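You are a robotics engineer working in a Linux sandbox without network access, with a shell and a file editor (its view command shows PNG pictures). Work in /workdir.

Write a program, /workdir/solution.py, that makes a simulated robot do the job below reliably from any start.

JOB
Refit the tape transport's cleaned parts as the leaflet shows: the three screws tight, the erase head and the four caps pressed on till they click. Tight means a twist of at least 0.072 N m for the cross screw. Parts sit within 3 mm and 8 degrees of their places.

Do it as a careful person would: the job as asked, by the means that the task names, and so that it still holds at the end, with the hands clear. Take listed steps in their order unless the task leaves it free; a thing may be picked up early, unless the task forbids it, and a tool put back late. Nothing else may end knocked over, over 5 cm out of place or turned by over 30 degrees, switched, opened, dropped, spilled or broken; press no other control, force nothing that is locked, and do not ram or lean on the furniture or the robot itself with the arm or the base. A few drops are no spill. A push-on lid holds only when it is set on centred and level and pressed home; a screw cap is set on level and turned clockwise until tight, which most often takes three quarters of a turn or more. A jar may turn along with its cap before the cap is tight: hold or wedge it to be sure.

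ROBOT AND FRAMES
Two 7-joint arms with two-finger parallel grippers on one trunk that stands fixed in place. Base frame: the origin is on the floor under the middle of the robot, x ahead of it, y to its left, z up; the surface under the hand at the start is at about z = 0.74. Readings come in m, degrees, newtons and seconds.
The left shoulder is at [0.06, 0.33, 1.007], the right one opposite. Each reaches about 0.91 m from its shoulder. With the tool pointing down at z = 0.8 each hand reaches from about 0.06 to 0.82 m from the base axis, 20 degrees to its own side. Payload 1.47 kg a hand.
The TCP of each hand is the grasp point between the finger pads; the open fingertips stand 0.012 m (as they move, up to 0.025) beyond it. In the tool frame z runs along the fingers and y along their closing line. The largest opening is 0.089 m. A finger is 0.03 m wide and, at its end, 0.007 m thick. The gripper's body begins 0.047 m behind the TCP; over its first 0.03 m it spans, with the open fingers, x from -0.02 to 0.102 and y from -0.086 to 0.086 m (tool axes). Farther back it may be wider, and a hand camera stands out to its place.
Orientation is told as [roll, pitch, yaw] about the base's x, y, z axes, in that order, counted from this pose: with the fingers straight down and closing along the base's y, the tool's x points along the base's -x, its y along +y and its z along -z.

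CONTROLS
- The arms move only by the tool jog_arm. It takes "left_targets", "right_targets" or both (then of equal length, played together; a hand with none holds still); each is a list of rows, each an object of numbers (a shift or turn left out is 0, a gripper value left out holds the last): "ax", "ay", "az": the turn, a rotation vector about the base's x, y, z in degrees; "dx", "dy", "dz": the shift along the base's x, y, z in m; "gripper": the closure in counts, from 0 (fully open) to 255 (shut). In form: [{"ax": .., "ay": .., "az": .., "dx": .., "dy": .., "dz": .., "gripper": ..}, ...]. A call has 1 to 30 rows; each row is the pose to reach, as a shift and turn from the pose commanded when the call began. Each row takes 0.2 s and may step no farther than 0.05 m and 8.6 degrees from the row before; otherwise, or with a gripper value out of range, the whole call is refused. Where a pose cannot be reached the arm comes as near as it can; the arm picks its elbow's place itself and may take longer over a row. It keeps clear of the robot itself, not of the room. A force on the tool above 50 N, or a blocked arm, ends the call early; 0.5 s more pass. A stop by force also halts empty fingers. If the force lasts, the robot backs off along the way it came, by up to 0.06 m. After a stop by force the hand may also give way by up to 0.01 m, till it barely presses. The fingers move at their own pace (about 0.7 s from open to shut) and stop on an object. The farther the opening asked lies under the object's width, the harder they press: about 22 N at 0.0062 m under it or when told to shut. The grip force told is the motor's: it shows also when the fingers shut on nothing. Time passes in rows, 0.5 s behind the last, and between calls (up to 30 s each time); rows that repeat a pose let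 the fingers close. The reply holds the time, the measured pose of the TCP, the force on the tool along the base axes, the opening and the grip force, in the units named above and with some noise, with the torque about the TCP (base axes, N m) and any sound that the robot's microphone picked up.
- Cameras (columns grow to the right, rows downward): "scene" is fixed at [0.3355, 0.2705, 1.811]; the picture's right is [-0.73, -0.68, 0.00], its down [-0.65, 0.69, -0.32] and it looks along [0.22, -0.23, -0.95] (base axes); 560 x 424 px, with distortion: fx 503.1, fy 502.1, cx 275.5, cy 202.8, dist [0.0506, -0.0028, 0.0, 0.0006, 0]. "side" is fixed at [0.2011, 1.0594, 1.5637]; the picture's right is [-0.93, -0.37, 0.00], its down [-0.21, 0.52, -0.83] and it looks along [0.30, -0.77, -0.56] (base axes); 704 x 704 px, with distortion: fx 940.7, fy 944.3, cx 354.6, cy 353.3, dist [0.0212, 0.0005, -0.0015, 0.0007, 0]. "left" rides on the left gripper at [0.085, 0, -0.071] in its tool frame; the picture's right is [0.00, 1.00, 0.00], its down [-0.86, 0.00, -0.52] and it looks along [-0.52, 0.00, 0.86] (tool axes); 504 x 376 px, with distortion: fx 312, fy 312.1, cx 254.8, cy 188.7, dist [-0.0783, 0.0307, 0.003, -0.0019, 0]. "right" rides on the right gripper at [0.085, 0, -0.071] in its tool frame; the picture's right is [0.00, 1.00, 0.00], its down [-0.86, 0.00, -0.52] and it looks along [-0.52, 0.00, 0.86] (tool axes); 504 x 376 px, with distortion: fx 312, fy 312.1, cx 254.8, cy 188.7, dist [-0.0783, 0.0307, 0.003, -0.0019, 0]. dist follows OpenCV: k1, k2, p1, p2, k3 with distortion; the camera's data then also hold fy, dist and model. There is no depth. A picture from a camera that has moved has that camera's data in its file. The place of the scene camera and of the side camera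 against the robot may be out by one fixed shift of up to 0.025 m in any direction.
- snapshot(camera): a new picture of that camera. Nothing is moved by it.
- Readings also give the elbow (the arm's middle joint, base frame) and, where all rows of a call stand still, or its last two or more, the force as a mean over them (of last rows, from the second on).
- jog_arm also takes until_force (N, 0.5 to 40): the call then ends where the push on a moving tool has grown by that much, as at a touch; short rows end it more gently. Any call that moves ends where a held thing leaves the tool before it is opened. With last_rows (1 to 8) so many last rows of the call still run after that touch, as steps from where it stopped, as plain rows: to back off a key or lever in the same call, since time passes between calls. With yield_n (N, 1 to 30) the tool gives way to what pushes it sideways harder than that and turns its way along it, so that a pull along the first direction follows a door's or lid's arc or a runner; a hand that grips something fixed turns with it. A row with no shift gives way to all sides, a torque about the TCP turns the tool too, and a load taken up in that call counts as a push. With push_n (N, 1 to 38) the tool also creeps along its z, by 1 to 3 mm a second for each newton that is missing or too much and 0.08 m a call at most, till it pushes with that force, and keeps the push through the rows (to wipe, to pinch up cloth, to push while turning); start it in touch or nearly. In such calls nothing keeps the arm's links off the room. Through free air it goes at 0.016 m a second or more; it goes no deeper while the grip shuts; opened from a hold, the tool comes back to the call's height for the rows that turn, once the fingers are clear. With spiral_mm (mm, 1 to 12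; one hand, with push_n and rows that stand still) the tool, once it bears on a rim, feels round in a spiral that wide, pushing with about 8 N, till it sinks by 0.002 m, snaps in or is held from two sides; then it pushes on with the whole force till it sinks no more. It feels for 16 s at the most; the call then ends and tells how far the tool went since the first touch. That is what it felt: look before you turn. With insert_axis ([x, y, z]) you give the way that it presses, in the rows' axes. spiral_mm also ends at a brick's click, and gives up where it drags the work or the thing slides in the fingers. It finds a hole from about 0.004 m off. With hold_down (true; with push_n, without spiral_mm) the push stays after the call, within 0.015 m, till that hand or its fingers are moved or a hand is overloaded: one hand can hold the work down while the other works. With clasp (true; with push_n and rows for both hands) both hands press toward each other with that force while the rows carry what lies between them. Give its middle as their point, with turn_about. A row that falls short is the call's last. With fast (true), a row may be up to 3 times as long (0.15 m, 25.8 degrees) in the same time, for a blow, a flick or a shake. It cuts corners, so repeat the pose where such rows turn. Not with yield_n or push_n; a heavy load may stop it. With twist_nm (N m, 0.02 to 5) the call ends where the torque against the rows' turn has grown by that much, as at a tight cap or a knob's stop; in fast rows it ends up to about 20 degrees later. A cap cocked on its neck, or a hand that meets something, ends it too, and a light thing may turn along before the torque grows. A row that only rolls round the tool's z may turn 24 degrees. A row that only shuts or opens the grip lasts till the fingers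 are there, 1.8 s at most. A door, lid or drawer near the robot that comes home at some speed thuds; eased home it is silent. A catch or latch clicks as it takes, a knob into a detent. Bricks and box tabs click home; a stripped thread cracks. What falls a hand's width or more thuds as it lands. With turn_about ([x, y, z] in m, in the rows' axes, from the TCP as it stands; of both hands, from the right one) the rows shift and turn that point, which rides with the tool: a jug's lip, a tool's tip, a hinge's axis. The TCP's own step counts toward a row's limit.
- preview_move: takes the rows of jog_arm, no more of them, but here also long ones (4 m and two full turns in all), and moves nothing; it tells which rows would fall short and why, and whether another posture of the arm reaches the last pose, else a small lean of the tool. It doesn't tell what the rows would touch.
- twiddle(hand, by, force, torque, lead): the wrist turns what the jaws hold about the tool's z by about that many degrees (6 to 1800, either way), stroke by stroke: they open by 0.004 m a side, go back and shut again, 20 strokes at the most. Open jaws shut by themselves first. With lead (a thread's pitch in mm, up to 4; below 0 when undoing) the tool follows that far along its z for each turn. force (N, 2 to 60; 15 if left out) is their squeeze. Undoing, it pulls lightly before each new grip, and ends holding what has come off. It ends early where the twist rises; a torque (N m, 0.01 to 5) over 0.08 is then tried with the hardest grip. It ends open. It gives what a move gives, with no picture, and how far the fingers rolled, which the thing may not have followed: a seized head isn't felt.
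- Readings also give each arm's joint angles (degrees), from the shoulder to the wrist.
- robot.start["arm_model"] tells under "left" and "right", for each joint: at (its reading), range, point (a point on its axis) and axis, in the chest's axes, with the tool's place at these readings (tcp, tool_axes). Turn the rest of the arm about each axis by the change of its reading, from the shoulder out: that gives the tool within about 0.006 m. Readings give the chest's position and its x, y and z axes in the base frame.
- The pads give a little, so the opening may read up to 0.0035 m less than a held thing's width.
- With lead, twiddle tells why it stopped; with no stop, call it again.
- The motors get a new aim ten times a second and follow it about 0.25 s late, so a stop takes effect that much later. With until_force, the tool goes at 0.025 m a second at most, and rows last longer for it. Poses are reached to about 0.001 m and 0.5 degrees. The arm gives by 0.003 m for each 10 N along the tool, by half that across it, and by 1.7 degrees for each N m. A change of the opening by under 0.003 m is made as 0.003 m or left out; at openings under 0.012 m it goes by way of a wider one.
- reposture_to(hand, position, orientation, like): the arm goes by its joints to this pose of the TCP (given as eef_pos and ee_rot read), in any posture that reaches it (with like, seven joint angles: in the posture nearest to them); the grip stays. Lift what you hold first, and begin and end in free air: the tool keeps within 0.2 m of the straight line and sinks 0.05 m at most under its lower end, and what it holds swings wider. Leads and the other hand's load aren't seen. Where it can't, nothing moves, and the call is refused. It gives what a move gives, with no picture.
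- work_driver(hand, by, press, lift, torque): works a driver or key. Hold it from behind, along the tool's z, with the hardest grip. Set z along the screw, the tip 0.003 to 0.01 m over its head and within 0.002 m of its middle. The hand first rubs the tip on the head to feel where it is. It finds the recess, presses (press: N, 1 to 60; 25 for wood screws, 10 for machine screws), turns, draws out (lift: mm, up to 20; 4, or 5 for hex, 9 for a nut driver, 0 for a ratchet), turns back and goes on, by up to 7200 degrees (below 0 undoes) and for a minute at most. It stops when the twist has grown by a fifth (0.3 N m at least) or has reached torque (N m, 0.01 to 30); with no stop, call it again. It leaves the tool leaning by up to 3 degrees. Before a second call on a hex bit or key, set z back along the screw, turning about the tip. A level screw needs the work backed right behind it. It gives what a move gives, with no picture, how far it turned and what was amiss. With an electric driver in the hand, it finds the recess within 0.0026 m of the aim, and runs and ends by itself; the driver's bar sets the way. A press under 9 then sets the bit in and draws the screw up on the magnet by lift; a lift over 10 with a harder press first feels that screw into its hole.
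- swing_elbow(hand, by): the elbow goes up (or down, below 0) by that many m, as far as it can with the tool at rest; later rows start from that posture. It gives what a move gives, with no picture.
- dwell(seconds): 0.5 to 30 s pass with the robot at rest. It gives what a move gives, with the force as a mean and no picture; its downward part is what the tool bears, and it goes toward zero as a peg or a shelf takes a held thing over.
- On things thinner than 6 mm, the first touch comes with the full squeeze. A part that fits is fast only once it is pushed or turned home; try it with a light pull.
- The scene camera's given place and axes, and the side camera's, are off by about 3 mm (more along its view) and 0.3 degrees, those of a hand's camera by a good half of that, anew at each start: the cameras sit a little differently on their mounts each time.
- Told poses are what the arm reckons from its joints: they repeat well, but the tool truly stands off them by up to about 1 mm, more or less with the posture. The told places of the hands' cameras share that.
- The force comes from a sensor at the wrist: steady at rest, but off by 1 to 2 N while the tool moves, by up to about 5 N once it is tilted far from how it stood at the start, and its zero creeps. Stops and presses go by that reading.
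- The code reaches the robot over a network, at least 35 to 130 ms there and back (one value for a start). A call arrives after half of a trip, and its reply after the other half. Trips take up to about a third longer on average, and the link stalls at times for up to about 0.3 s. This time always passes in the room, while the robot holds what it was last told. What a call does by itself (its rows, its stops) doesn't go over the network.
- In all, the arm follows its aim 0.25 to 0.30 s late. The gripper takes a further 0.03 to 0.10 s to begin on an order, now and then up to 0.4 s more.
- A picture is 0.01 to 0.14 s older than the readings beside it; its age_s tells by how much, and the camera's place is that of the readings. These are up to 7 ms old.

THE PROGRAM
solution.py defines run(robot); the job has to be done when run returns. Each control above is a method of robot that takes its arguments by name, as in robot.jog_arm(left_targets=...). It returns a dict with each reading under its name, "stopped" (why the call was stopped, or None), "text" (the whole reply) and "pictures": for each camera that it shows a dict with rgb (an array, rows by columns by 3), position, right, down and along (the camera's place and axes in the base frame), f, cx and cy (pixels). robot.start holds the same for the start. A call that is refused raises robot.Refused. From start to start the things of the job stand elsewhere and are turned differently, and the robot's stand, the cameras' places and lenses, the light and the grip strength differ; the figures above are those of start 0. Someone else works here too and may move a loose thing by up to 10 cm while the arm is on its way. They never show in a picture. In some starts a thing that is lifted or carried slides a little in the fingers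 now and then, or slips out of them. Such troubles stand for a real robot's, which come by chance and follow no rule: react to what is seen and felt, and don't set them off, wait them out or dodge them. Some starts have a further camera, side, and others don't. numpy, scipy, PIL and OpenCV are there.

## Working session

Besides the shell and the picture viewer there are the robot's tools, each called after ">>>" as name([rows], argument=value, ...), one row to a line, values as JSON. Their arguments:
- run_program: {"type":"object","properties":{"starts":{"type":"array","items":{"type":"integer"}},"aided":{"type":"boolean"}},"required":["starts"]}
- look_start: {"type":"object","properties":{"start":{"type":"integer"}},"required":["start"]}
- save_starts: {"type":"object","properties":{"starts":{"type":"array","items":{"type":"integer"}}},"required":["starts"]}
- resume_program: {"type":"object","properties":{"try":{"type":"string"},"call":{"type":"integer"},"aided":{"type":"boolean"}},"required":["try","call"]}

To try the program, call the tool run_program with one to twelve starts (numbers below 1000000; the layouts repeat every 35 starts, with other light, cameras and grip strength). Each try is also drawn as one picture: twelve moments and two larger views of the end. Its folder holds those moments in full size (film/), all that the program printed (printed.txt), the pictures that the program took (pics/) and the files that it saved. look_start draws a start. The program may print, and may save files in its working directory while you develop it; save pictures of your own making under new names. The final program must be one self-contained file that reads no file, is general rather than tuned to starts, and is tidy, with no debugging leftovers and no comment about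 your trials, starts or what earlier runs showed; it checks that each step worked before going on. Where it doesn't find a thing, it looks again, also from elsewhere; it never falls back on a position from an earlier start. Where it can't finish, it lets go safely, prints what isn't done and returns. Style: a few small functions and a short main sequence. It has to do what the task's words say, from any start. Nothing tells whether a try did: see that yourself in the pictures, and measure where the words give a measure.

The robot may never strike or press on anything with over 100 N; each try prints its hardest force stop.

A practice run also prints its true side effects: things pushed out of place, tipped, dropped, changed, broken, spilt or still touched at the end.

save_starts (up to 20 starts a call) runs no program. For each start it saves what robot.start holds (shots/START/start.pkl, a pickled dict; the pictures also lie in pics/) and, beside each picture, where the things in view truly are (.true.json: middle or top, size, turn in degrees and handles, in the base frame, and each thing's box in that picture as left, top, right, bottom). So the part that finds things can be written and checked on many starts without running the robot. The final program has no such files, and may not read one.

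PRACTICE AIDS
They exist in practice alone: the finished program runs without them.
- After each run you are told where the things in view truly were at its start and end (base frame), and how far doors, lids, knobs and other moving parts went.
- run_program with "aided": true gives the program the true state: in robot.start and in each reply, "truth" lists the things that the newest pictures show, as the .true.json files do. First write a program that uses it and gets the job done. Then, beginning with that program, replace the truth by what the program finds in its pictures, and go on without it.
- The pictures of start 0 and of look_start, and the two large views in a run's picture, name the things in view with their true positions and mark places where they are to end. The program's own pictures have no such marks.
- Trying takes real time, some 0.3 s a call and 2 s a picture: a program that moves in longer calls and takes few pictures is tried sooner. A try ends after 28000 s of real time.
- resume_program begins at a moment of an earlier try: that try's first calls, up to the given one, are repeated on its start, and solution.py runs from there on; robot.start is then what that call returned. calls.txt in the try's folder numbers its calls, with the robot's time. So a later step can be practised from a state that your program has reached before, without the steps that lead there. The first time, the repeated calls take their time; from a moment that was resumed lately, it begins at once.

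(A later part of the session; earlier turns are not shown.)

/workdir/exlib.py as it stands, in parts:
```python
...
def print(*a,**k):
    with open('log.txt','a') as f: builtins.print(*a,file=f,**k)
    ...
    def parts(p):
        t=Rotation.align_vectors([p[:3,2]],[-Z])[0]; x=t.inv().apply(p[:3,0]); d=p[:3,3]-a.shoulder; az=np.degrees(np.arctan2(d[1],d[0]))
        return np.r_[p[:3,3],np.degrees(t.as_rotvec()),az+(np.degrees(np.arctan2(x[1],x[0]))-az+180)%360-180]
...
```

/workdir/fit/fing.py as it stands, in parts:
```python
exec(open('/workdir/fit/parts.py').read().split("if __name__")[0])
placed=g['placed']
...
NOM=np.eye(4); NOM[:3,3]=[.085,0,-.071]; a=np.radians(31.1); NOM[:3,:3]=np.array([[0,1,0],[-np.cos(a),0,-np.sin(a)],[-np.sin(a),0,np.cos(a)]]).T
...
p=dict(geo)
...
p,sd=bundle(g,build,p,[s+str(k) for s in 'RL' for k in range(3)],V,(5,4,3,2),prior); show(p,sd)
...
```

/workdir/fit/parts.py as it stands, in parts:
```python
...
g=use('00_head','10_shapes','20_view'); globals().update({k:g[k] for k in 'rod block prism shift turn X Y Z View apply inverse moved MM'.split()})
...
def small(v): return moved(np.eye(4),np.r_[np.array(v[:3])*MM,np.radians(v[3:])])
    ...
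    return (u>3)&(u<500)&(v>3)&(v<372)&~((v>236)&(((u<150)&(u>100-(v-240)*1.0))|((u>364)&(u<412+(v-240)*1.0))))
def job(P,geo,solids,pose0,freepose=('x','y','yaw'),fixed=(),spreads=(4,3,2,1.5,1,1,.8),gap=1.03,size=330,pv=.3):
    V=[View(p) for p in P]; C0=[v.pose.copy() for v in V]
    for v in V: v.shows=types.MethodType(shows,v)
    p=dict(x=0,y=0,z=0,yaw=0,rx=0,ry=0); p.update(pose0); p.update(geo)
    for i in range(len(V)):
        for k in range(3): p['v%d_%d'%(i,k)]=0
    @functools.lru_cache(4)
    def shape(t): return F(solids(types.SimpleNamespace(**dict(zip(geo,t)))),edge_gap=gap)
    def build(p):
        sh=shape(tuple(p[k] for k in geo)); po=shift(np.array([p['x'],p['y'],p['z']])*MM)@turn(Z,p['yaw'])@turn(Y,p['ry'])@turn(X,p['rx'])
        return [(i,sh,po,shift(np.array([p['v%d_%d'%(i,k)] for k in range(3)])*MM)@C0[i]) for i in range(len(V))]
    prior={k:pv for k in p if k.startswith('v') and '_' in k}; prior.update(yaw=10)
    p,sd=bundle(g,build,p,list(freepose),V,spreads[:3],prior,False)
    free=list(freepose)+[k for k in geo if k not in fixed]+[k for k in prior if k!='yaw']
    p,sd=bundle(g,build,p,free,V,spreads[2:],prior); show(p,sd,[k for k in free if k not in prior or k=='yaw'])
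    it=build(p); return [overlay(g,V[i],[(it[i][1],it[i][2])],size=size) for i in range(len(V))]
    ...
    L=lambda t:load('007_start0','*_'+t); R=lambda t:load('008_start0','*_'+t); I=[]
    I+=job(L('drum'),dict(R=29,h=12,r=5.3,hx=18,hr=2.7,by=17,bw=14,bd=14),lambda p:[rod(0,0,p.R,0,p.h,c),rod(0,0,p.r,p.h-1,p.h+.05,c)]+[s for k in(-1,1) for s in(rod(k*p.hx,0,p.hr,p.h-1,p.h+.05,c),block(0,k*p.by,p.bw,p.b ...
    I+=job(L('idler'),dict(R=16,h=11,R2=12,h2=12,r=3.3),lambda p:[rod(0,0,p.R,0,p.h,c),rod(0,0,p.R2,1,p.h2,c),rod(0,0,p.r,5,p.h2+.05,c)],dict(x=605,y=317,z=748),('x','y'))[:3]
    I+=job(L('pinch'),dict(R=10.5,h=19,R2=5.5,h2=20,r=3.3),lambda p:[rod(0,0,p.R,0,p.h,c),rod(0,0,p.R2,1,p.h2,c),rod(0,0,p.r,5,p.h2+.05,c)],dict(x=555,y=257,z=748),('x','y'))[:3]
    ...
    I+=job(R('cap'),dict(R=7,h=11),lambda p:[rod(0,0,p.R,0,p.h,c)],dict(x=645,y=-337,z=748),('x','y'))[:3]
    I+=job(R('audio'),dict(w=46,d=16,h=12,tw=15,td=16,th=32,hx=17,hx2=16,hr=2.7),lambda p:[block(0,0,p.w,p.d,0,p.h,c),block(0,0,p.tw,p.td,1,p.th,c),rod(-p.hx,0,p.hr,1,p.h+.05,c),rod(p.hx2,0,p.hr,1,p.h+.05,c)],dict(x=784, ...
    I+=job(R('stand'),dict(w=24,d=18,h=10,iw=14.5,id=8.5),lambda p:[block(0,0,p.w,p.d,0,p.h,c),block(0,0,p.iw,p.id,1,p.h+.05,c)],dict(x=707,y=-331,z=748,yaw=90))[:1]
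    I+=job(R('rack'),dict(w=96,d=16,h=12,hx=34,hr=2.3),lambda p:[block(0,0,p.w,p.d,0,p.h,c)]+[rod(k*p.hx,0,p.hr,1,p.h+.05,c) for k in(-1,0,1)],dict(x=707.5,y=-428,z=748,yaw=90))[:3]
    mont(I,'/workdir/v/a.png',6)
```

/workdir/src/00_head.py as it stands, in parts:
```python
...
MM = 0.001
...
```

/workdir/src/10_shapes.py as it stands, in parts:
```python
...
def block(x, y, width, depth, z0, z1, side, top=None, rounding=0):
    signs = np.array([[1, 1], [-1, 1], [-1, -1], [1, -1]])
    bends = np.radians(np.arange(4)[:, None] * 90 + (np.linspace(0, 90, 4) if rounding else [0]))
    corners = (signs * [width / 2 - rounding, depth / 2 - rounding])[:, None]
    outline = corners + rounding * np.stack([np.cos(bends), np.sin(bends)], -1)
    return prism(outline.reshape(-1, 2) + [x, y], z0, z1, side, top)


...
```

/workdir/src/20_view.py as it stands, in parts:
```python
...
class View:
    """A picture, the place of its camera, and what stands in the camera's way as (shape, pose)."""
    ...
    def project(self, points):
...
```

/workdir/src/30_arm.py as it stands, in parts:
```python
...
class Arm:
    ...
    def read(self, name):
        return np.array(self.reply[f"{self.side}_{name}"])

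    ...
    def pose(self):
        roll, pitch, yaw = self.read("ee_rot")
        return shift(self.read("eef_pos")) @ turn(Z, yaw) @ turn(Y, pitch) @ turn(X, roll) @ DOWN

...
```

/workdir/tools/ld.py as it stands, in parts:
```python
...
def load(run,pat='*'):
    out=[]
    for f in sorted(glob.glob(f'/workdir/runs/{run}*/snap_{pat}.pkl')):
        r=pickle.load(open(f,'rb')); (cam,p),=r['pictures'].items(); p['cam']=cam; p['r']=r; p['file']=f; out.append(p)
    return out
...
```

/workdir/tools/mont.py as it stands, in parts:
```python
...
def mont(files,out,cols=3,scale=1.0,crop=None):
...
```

View /workdir/v/a.png

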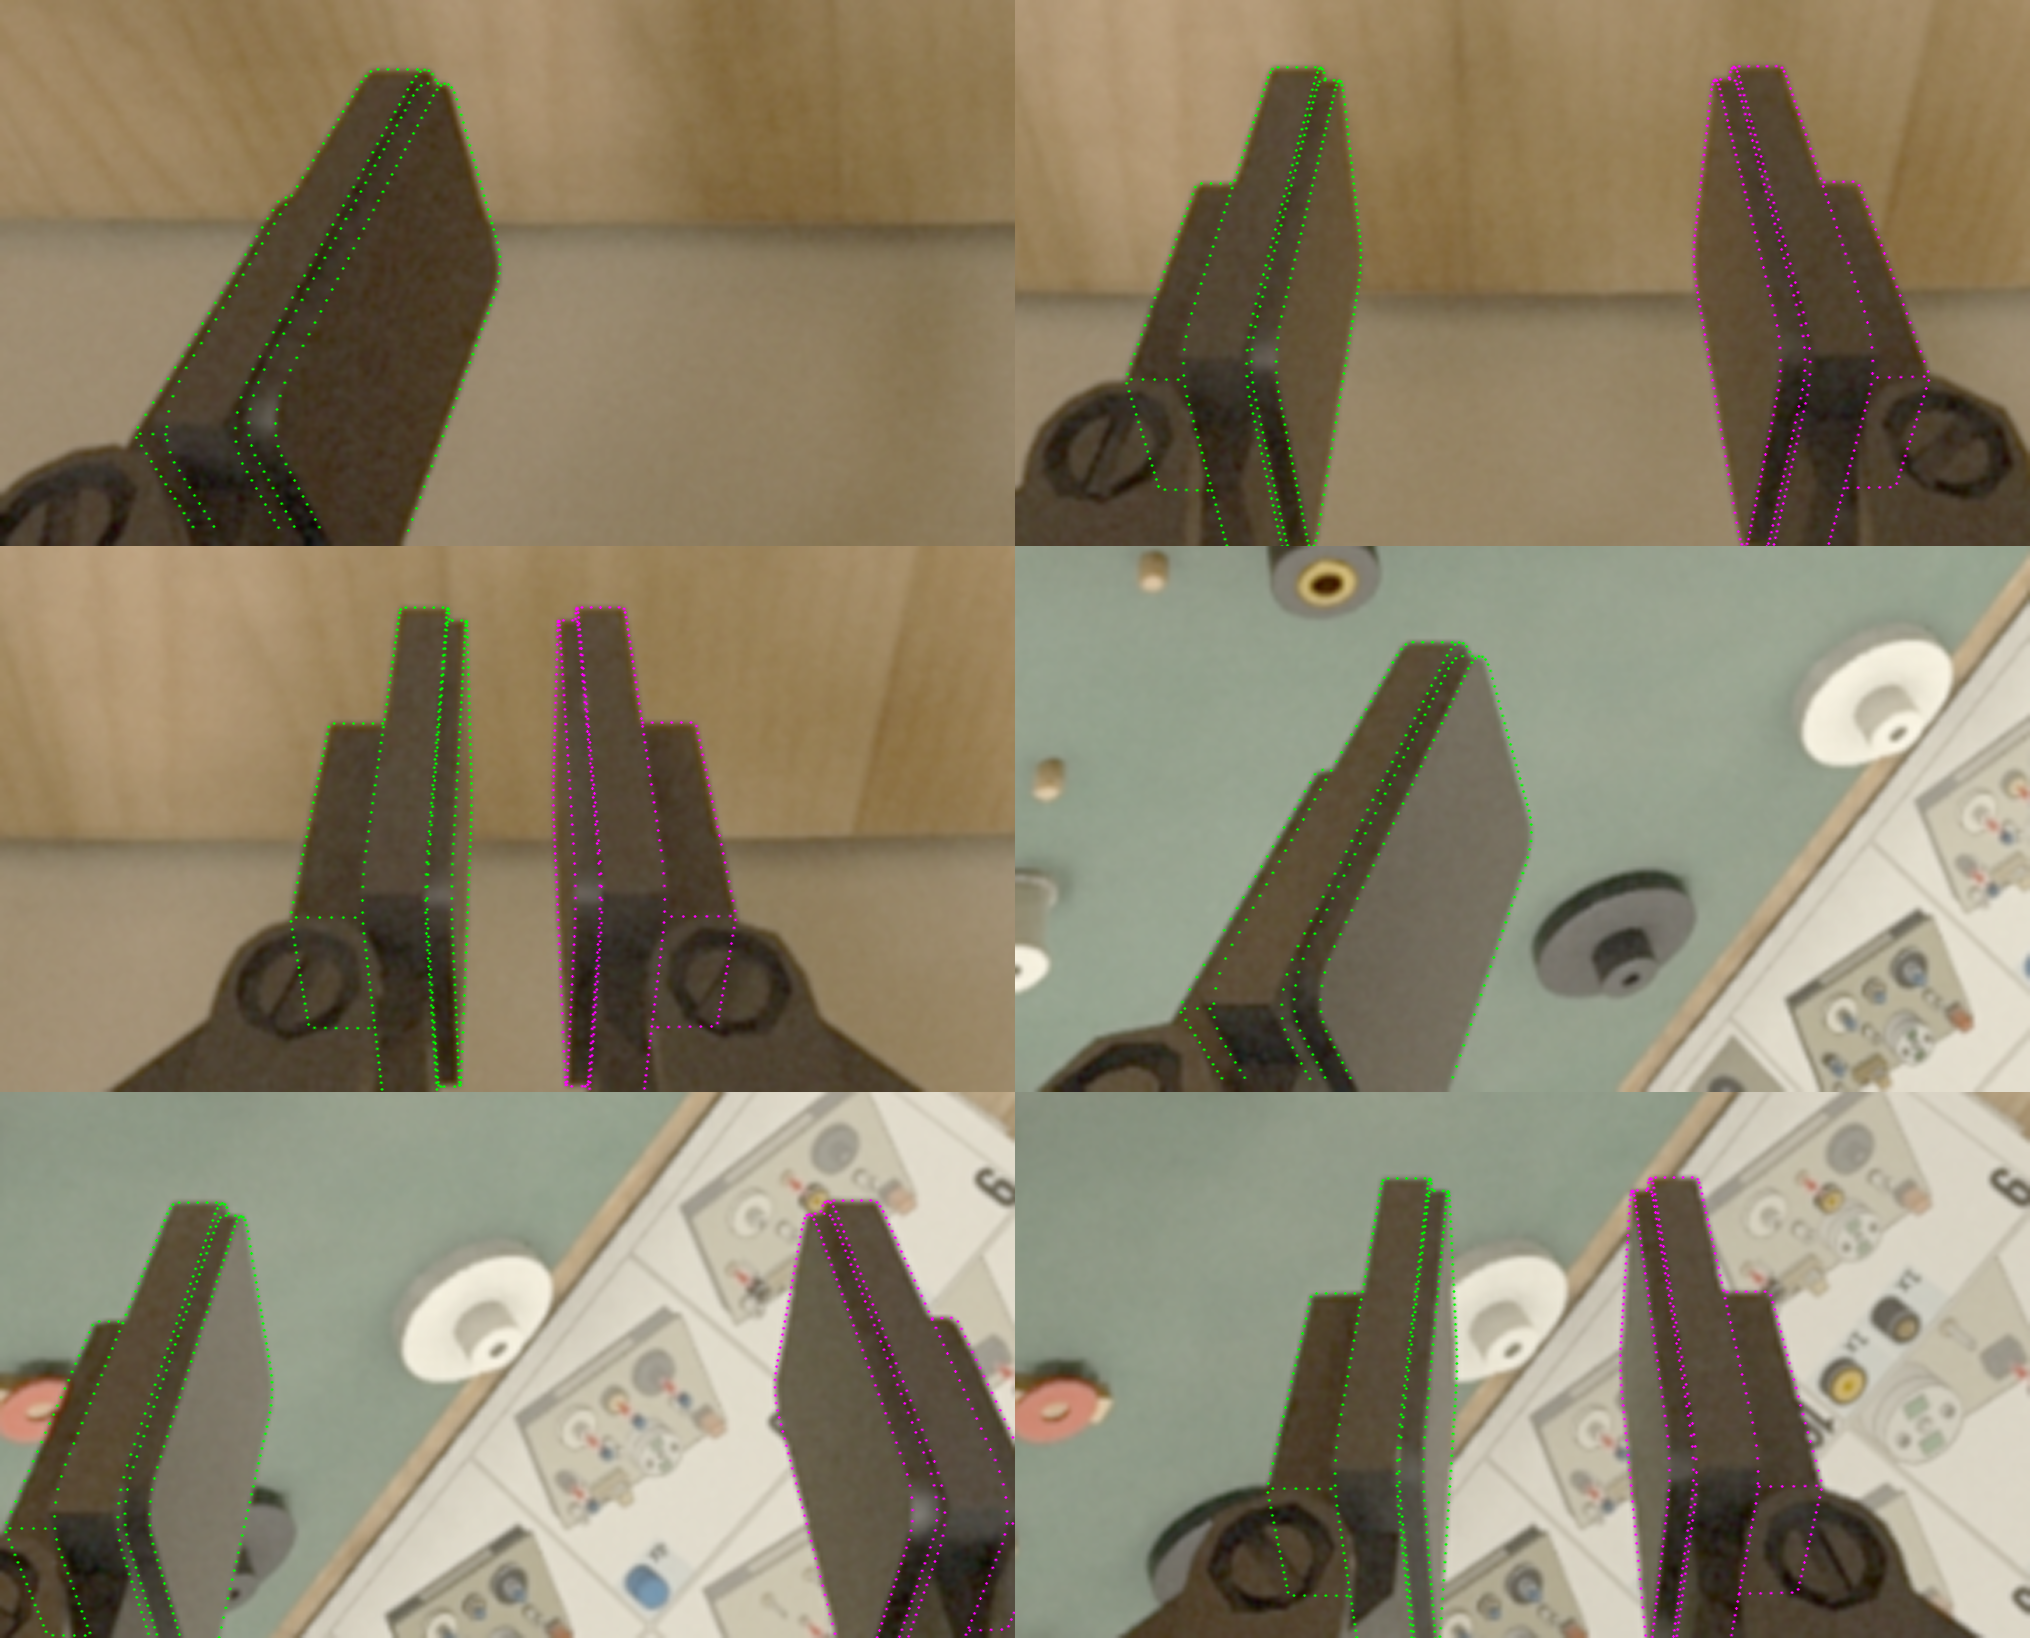

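```bash
cd /workdir
python - <<'E'
s=open('fit/parts.py').read()
s=s.replace("C0=[v.pose.copy() for v in V]","C0=[v.pose@small(MOUNT[q['cam']]) for v,q in zip(V,P)]").replace("def job(","MOUNT=dict(right=(-.27,.67,.30,.05,-.07,.11),left=(-1.89,-1.94,-1.06,.17,.05,.14))\ndef job(").replace("pv=.3","pv=.5")
s=s.replace("('x','y'))","('x','y','z'))").replace("freepose=('x','y','yaw')","freepose=('x','y','z','yaw')")
s=s.replace("tw=15,td=16,th=32","tx=-2.5,tw=16,td=15,th=32").replace("block(0,0,p.w,p.d,0,p.h,c),block(0,0,p.tw,p.td,1,p.th,c)","block(0,0,p.w,p.d,0,p.h,c,rounding=3),block(p.tx,0,p.tw,p.td,1,p.th,c)")
s=s.replace("by=17,bw=14,bd=14","by=17,bw=16,bd=12").replace("w=96,d=16,h=12,hx=34","w=100,d=16,h=9,hx=35").replace("x=707.5,y=-428","x=708.9,y=-429.6").replace("x=707,y=-331","x=708.6,y=-330")
s=s.replace("[:3]\n    I+=job(L","[:2]\n    I+=job(L")
s=s.replace("    mont(I,","""    I+=job(R('erase'),dict(w=18,d=14,h=32,ph=10,pw=14,pd=8),lambda p:[block(0,0,p.pw,p.pd,0,2,c),block(0,0,p.pw,p.pd,2,p.ph+1,c),block(0,0,p.w,p.d,p.ph,p.h,c)],dict(x=778,y=-372,z=749,yaw=-70,ry=90),('x','y','z','yaw','ry'),spreads=(8,5,3,2,1.5,1,1,.8))
    sc=lambda p:[rod(0,0,p.r,0,p.l+1,c),rod(0,0,p.R,p.l,p.h,c)]
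    I+=job(R('screw'),dict(r=2,l=12,R=3.8,h=16.3),sc,dict(x=641,y=-440,z=750,yaw=142,ry=82),('x','y','z','yaw','ry'),spreads=(6,4,3,2,1.5,1,1,.8),gap=.7)
    mont(I,""")
open('fit/parts.py','w').write(s)
E
python fit/parts.py
```

```text
n 2233 mad 0.16 quality 0.605
x=594.92  y=423.56  z=739.12(±0.4)  yaw=125.21  R=28.90  h=11.78  r=5.37  hx=18.00  hr=2.93  by=17.01  bw=16.28  bd=12.28
n 1101 mad 0.142 quality 0.702
x=603.52(±0.3)  y=316.65(±0.3)  z=748.19(±0.4)  R=15.95  h=9.45  R2=11.99  h2=10.50  r=3.22
n 735 mad 0.144 quality 0.692
x=553.81(±0.3)  y=256.76(±0.3)  z=748.66(±0.4)  R=10.42  h=17.47  R2=5.31  h2=18.64  r=3.21
n 633 mad 0.272 quality 0.554
x=488.71(±0.3)  y=272.64(±0.3)  z=747.72(±0.4)  R=8.00  h=21.43  R2=6.82  f=2.10  r=3.26
n 737 mad 0.248 quality 0.568
x=611.98(±0.3)  y=189.66(±0.3)  z=747.36(±0.4)  R=10.86  h=8.73  h0=6.76  r=3.58  w=29.77  d=8.82
n 1102 mad 0.144 quality 0.587
x=702.10(±0.4)  y=129.76(±0.4)  z=747.70(±0.6)  R=26.88  h=8.36  R2=9.54  h2=21.51  r=3.27
n 1106 mad 0.133 quality 0.657
x=734.02(±0.4)  y=244.71(±0.3)  z=747.88(±0.5)  R=26.86  h=8.40  R2=9.55  h2=21.61  r=3.23
n 320 mad 0.197 quality 0.533
x=645.48(±0.3)  y=-336.47(±0.3)  z=748.01(±0.4)  R=6.80  h=10.47
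n 1800 mad 0.203 quality 0.55
x=784.56  y=-156.15  z=740.04(±0.5)  yaw=-55.11  w=45.81  d=15.97  h=11.75  tx=-2.91  tw=16.85  td=14.81  th=31.32  hx=16.93  hx2=15.96  hr=2.75
n 489 mad 0.12 quality 0.619
x=708.53(±0.3)  y=-329.81(±0.3)  z=748.58(±0.7)  yaw=89.96(±0.3)  w=24.00  d=18.02  h=9.45(±0.3)  iw=14.80  id=8.76
n 1415 mad 0.102 quality 0.626
x=708.69(±0.3)  y=-429.49(±0.3)  z=748.06(±0.5)  yaw=90.01  w=99.73(±0.3)  d=16.05  h=8.86  hx=34.90  hr=2.34
n 1203 mad 0.269 quality 0.411
x=774.97(±0.3)  y=-376.82(±0.3)  z=748.96(±0.4)  yaw=-70.57  ry=89.65(±0.3)  w=16.78  d=13.17  h=31.57  ph=10.41  pw=13.93  pd=8.09
n 731 mad 0.355 quality 0.437
x=643.55  y=-440.95(±0.3)  z=750.29(±0.3)  yaw=137.12(±0.4)  ry=82.72(±0.5)  r=1.68  l=15.23  R=3.38  h=18.42
```

View /workdir/v/a.png

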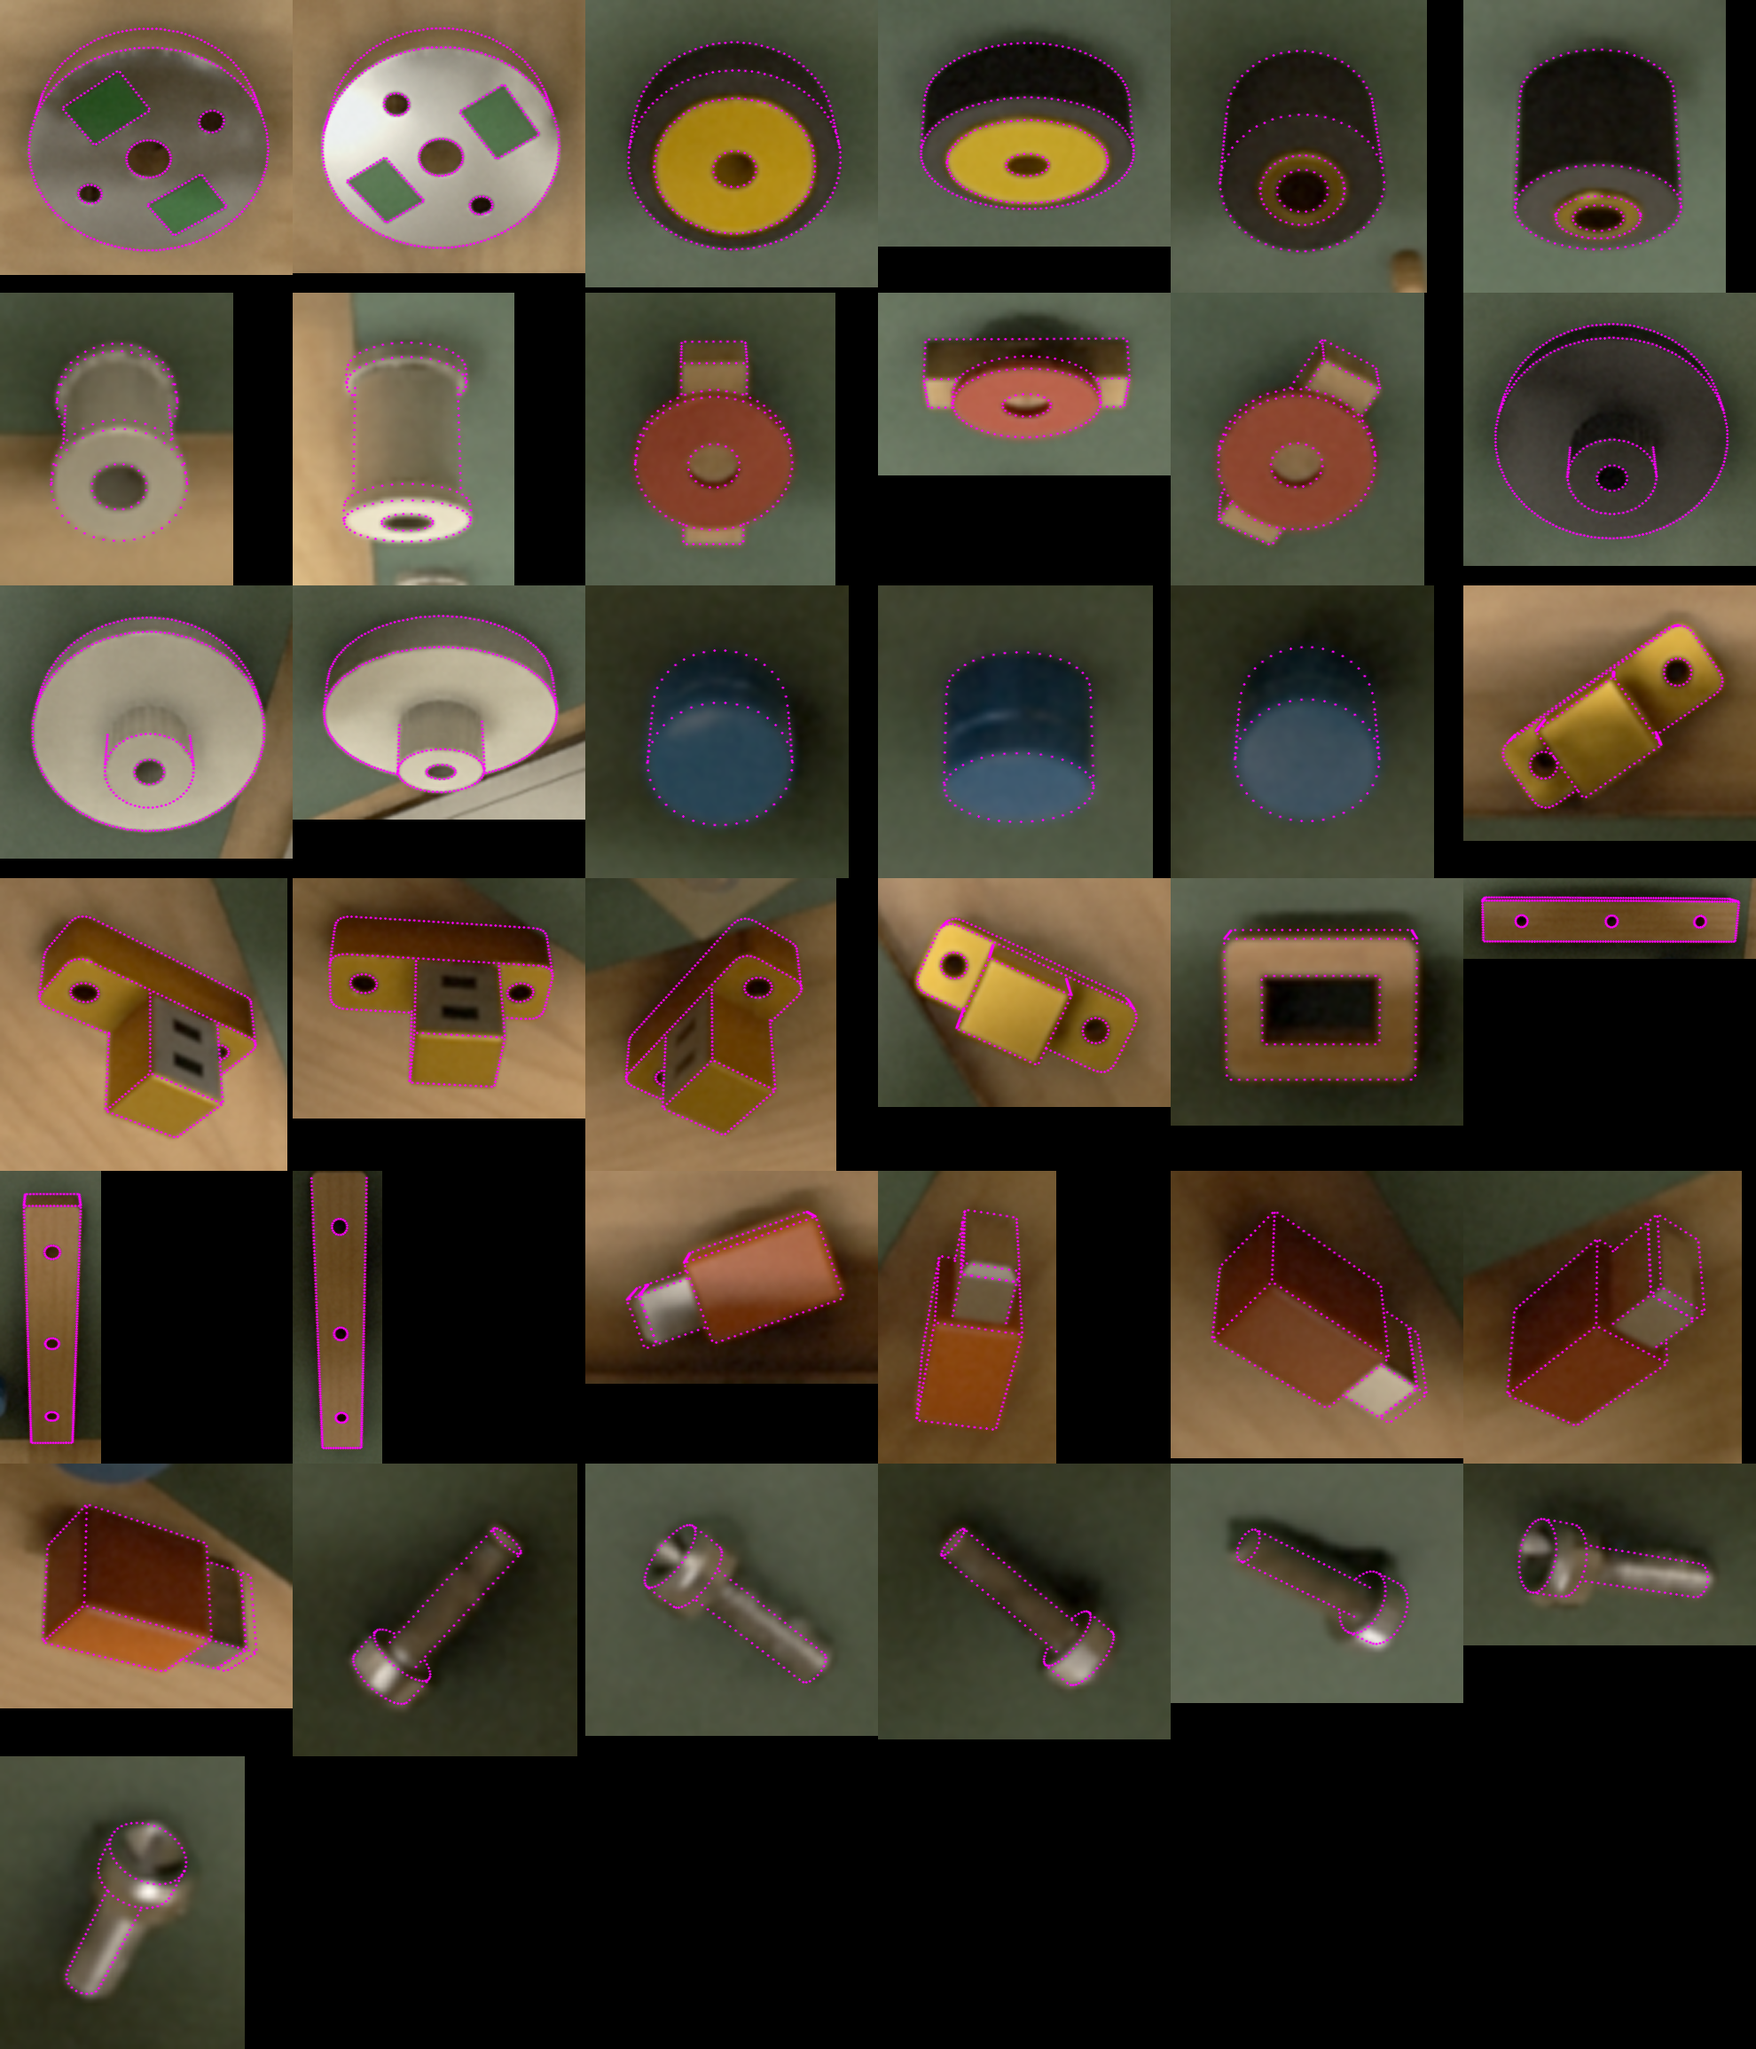

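```bash
cd /workdir; cat > /tmp/a.py <<'E'
exec(open('/workdir/fit/parts.py').read().split("if __name__")[0])
ims=[]
ax=np.array([np.cos(np.radians(137.1)),np.sin(np.radians(137.1)),0])*np.sin(np.radians(82.7))+Z*np.cos(np.radians(82.7))
cen=np.array([643.55,-440.95,750.29])*MM+ax*.009
for q in load('008_start0','*_screw'):
    v=View(q); v.pose=v.pose@small(MOUNT['right']); v.eye=v.pose[:3,3]
    w=g['unit'](np.cross(v.eye-cen,ax)); res=.00004
    a,b=np.meshgrid(np.arange(-.013,.013,res),np.arange(-.007,.007,res))
    uv=v.project(cen+a[...,None]*ax+b[...,None]*w).astype(np.float32)
    im=cv2.remap(bgr(q,.5),uv[...,0],uv[...,1],cv2.INTER_LANCZOS4); im=cv2.normalize(im,None,0,255,cv2.NORM_MINMAX)
    for k in range(-13,14): cv2.line(im,(int((k*MM+.013)/res),0),(int((k*MM+.013)/res),14 if (k+9)%5==0 else 6),(255,255,0))
    for k in range(-7,8): cv2.line(im,(0,int((k*MM+.007)/res)),(14 if k%5==0 else 6,int((k*MM+.007)/res)),(255,255,0))
    ims.append(im)
mont(ims,'v/a.png',3)
E
python /tmp/a.py
```

```text
(no output)
```

View /workdir/v/a.png

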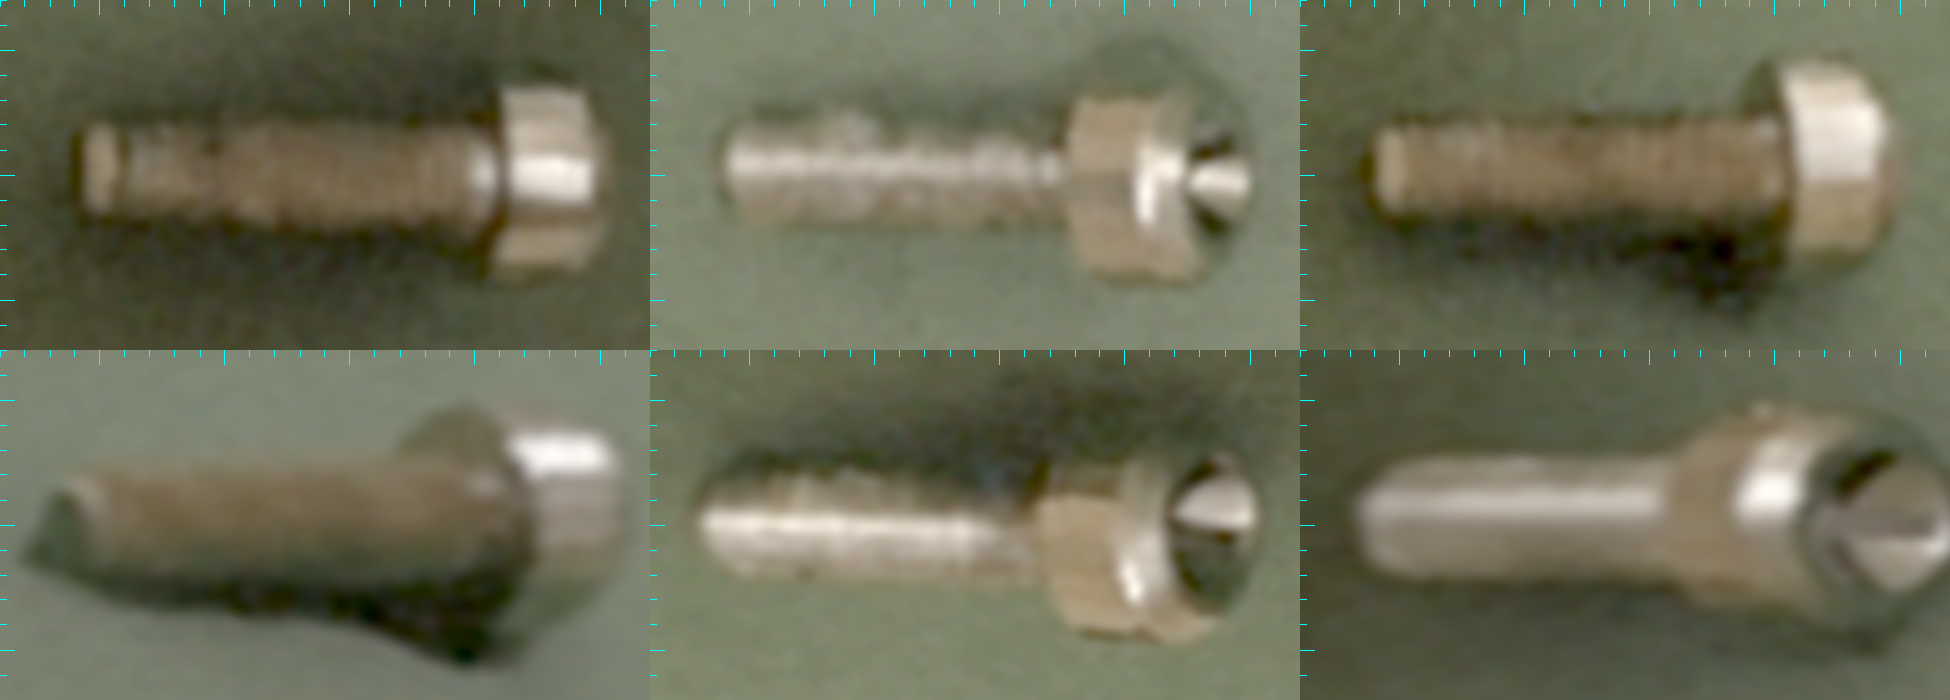

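```bash
cd /workdir
cat > /tmp/a.py <<'E'
import json,glob,numpy as np
S=np.array([[.06,.33],[.06,-.33]])
T=dict(d1=(-38,42),d2=(-2,42),au=(64,58),er=(-95,56),su=(-58,-47),id=(0,-47),ta=(58,-47),g1=(-72,12),g2=(28,6),g3=(100,62),pi=(99,12))
print('      x     y   yaw '+'     '.join(T))
for s in range(35):
    th=[t for f in glob.glob(f'shots/{s}/pics/*.true.json') for t in json.load(open(f))['things'] if 'chassis' in t['name']][0]
    c=np.array(th['centre'][:2]); a=np.radians(th['yaw']); R=np.array([[np.cos(a),-np.sin(a)],[np.sin(a),np.cos(a)]])
    o=[]
    for k,v in T.items():
        p=c+R@v*1e-3; d=np.linalg.norm(p-S,axis=1); i=d.argmin(); o.append('%s%3d%s'%('LR'[i],d[i]*1000,'*' if d[i]>.715 else ' '))
    print('%2d %.3f %6.3f %4d'%(s,*c,th['yaw']),'  '.join(o))
E
python /tmp/a.py
```

```text
      x     y   yaw d1     d2     au     er     su     id     ta     g1     g2     g3     pi
 0 0.617 -0.059  -69 R665   R661   R675   L639   R580   R572   R570   L628   R623   R680   R630 
 1 0.720 -0.118   96 R644   R651   R653   R624   R730*  R739*  R752*  R670   R693   R662   R708 
 2 0.663 -0.160  -90 R677   R667   R669   R710   R600   R581   R567   R660   R625   R668   R619 
 3 0.644  0.005    2 L614   L645   L698   L558   R600   R652   R705   L601   L689   L729*  L749*
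 4 0.663 -0.060  -90 R714   R700   R692   L722*  R645   R618   R595   L692   R655   R686   R638 
 5 0.631 -0.026  180 R662   R630   R563   R710   L700   L649   L598   R706   R619   R529   R555 
 6 0.556 -0.130 -164 R570   R534   R467   R626   R598   R541   R484   R605   R506   R431   R435 
 7 0.663 -0.160  -90 R677   R667   R669   R710   R600   R581   R567   R660   R625   R668   R619 
 8 0.672 -0.068   89 R612   R626   R644   R579   R688   R708   R733*  R628   R672   L626   L671 
 9 0.663 -0.110  -90 R694   R682   R679   R730*  R621   R597   R579   R680   R638   R675   R626 
10 0.663 -0.160  -90 R677   R667   R669   R710   R600   R581   R567   R660   R625   R668   R619 
11 0.663 -0.110  -90 R694   R682   R679   R730*  R621   R597   R579   R680   R638   R675   R626 
12 0.564 -0.001   90 R546   R566   L519   R505   R614   R641   L614   R555   L582   L498   L543 
13 0.583 -0.157  171 R568   R534   R467   R616   R624   R573   R525   R610   R523   R433   R458 
14 0.620 -0.015  -67 L653   L681   R696   L620   L583   R595   R591   L608   R646   R701   R651 
15 0.592  0.036 -180 R655   R624   R560   R699   L639   L586   L534   L677   L586   R528   L530 
16 0.604 -0.210   -2 R533   R567   R634   R485   R490   R547   R604   R491   R585   R670   R656 
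17 0.663 -0.060  -90 R714   R700   R692   L722*  R645   R618   R595   L692   R655   R686   R638 
18 0.594 -0.137    2 R546   R580   R647   R501   R498   R555   R611   R504   R596   R682   R665 
19 0.556 -0.076   20 R526   R562   L629   R474   R495   R553   R611   R487   R585   L649   R656 
20 0.713  0.040  -90 L739*  L752*  R774*  L735*  L648   L671   R681   L699   L731*  R764*  R718*
21 0.597  0.046  -14 L561   L596   L659   L502   L565   L620   R662   L534   L633   L694   L701 
22 0.663 -0.010  -90 L712   R720*  R708   L703   L623   R641   R614   L670   R675   R700   R653 
23 0.691 -0.056  -89 R741*  R727*  R721*  L744*  L669   R644   R623   L714   R683   R716*  R668 
24 0.663  0.040  -90 L692   L706   R728*  L687   L602   L627   R637   L652   L687   R717*  R672 
25 0.604 -0.012   31 L588   L604   L625   R537   R574   R632   R690   R558   L650   L643   L683 
26 0.644 -0.064   95 R589   R601   R613   R561   R670   R686   R706   R609   R646   L594   L636 
27 0.663 -0.060  -90 R714   R700   R692   L722*  R645   R618   R595   L692   R655   R686   R638 
28 0.583  0.059 -179 L642   L611   R566   L699   L621   L568   L515   L658   L567   R534   L510 
29 0.610 -0.142   87 R528   R541   R557   R498   R607   R625   R647   R546   R586   R572   R614 
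30 0.568 -0.031  -83 L631   R628   R622   L610   L549   R546   R524   L586   R584   R617   R569 
31 0.713 -0.060  -90 R760*  R746*  R740*  L767*  R689   R663   R642   L737*  R702   R734*  R686 
32 0.663 -0.060  -90 R714   R700   R692   L722*  R645   R618   R595   L692   R655   R686   R638 
33 0.614  0.049   93 L606   L586   L539   R576   R685   L662   L637   R625   L602   L520   L567 
34 0.578 -0.025   -6 L574   L607   L661   L517   R526   R574   R624   R552   R627   L693   R689 
```

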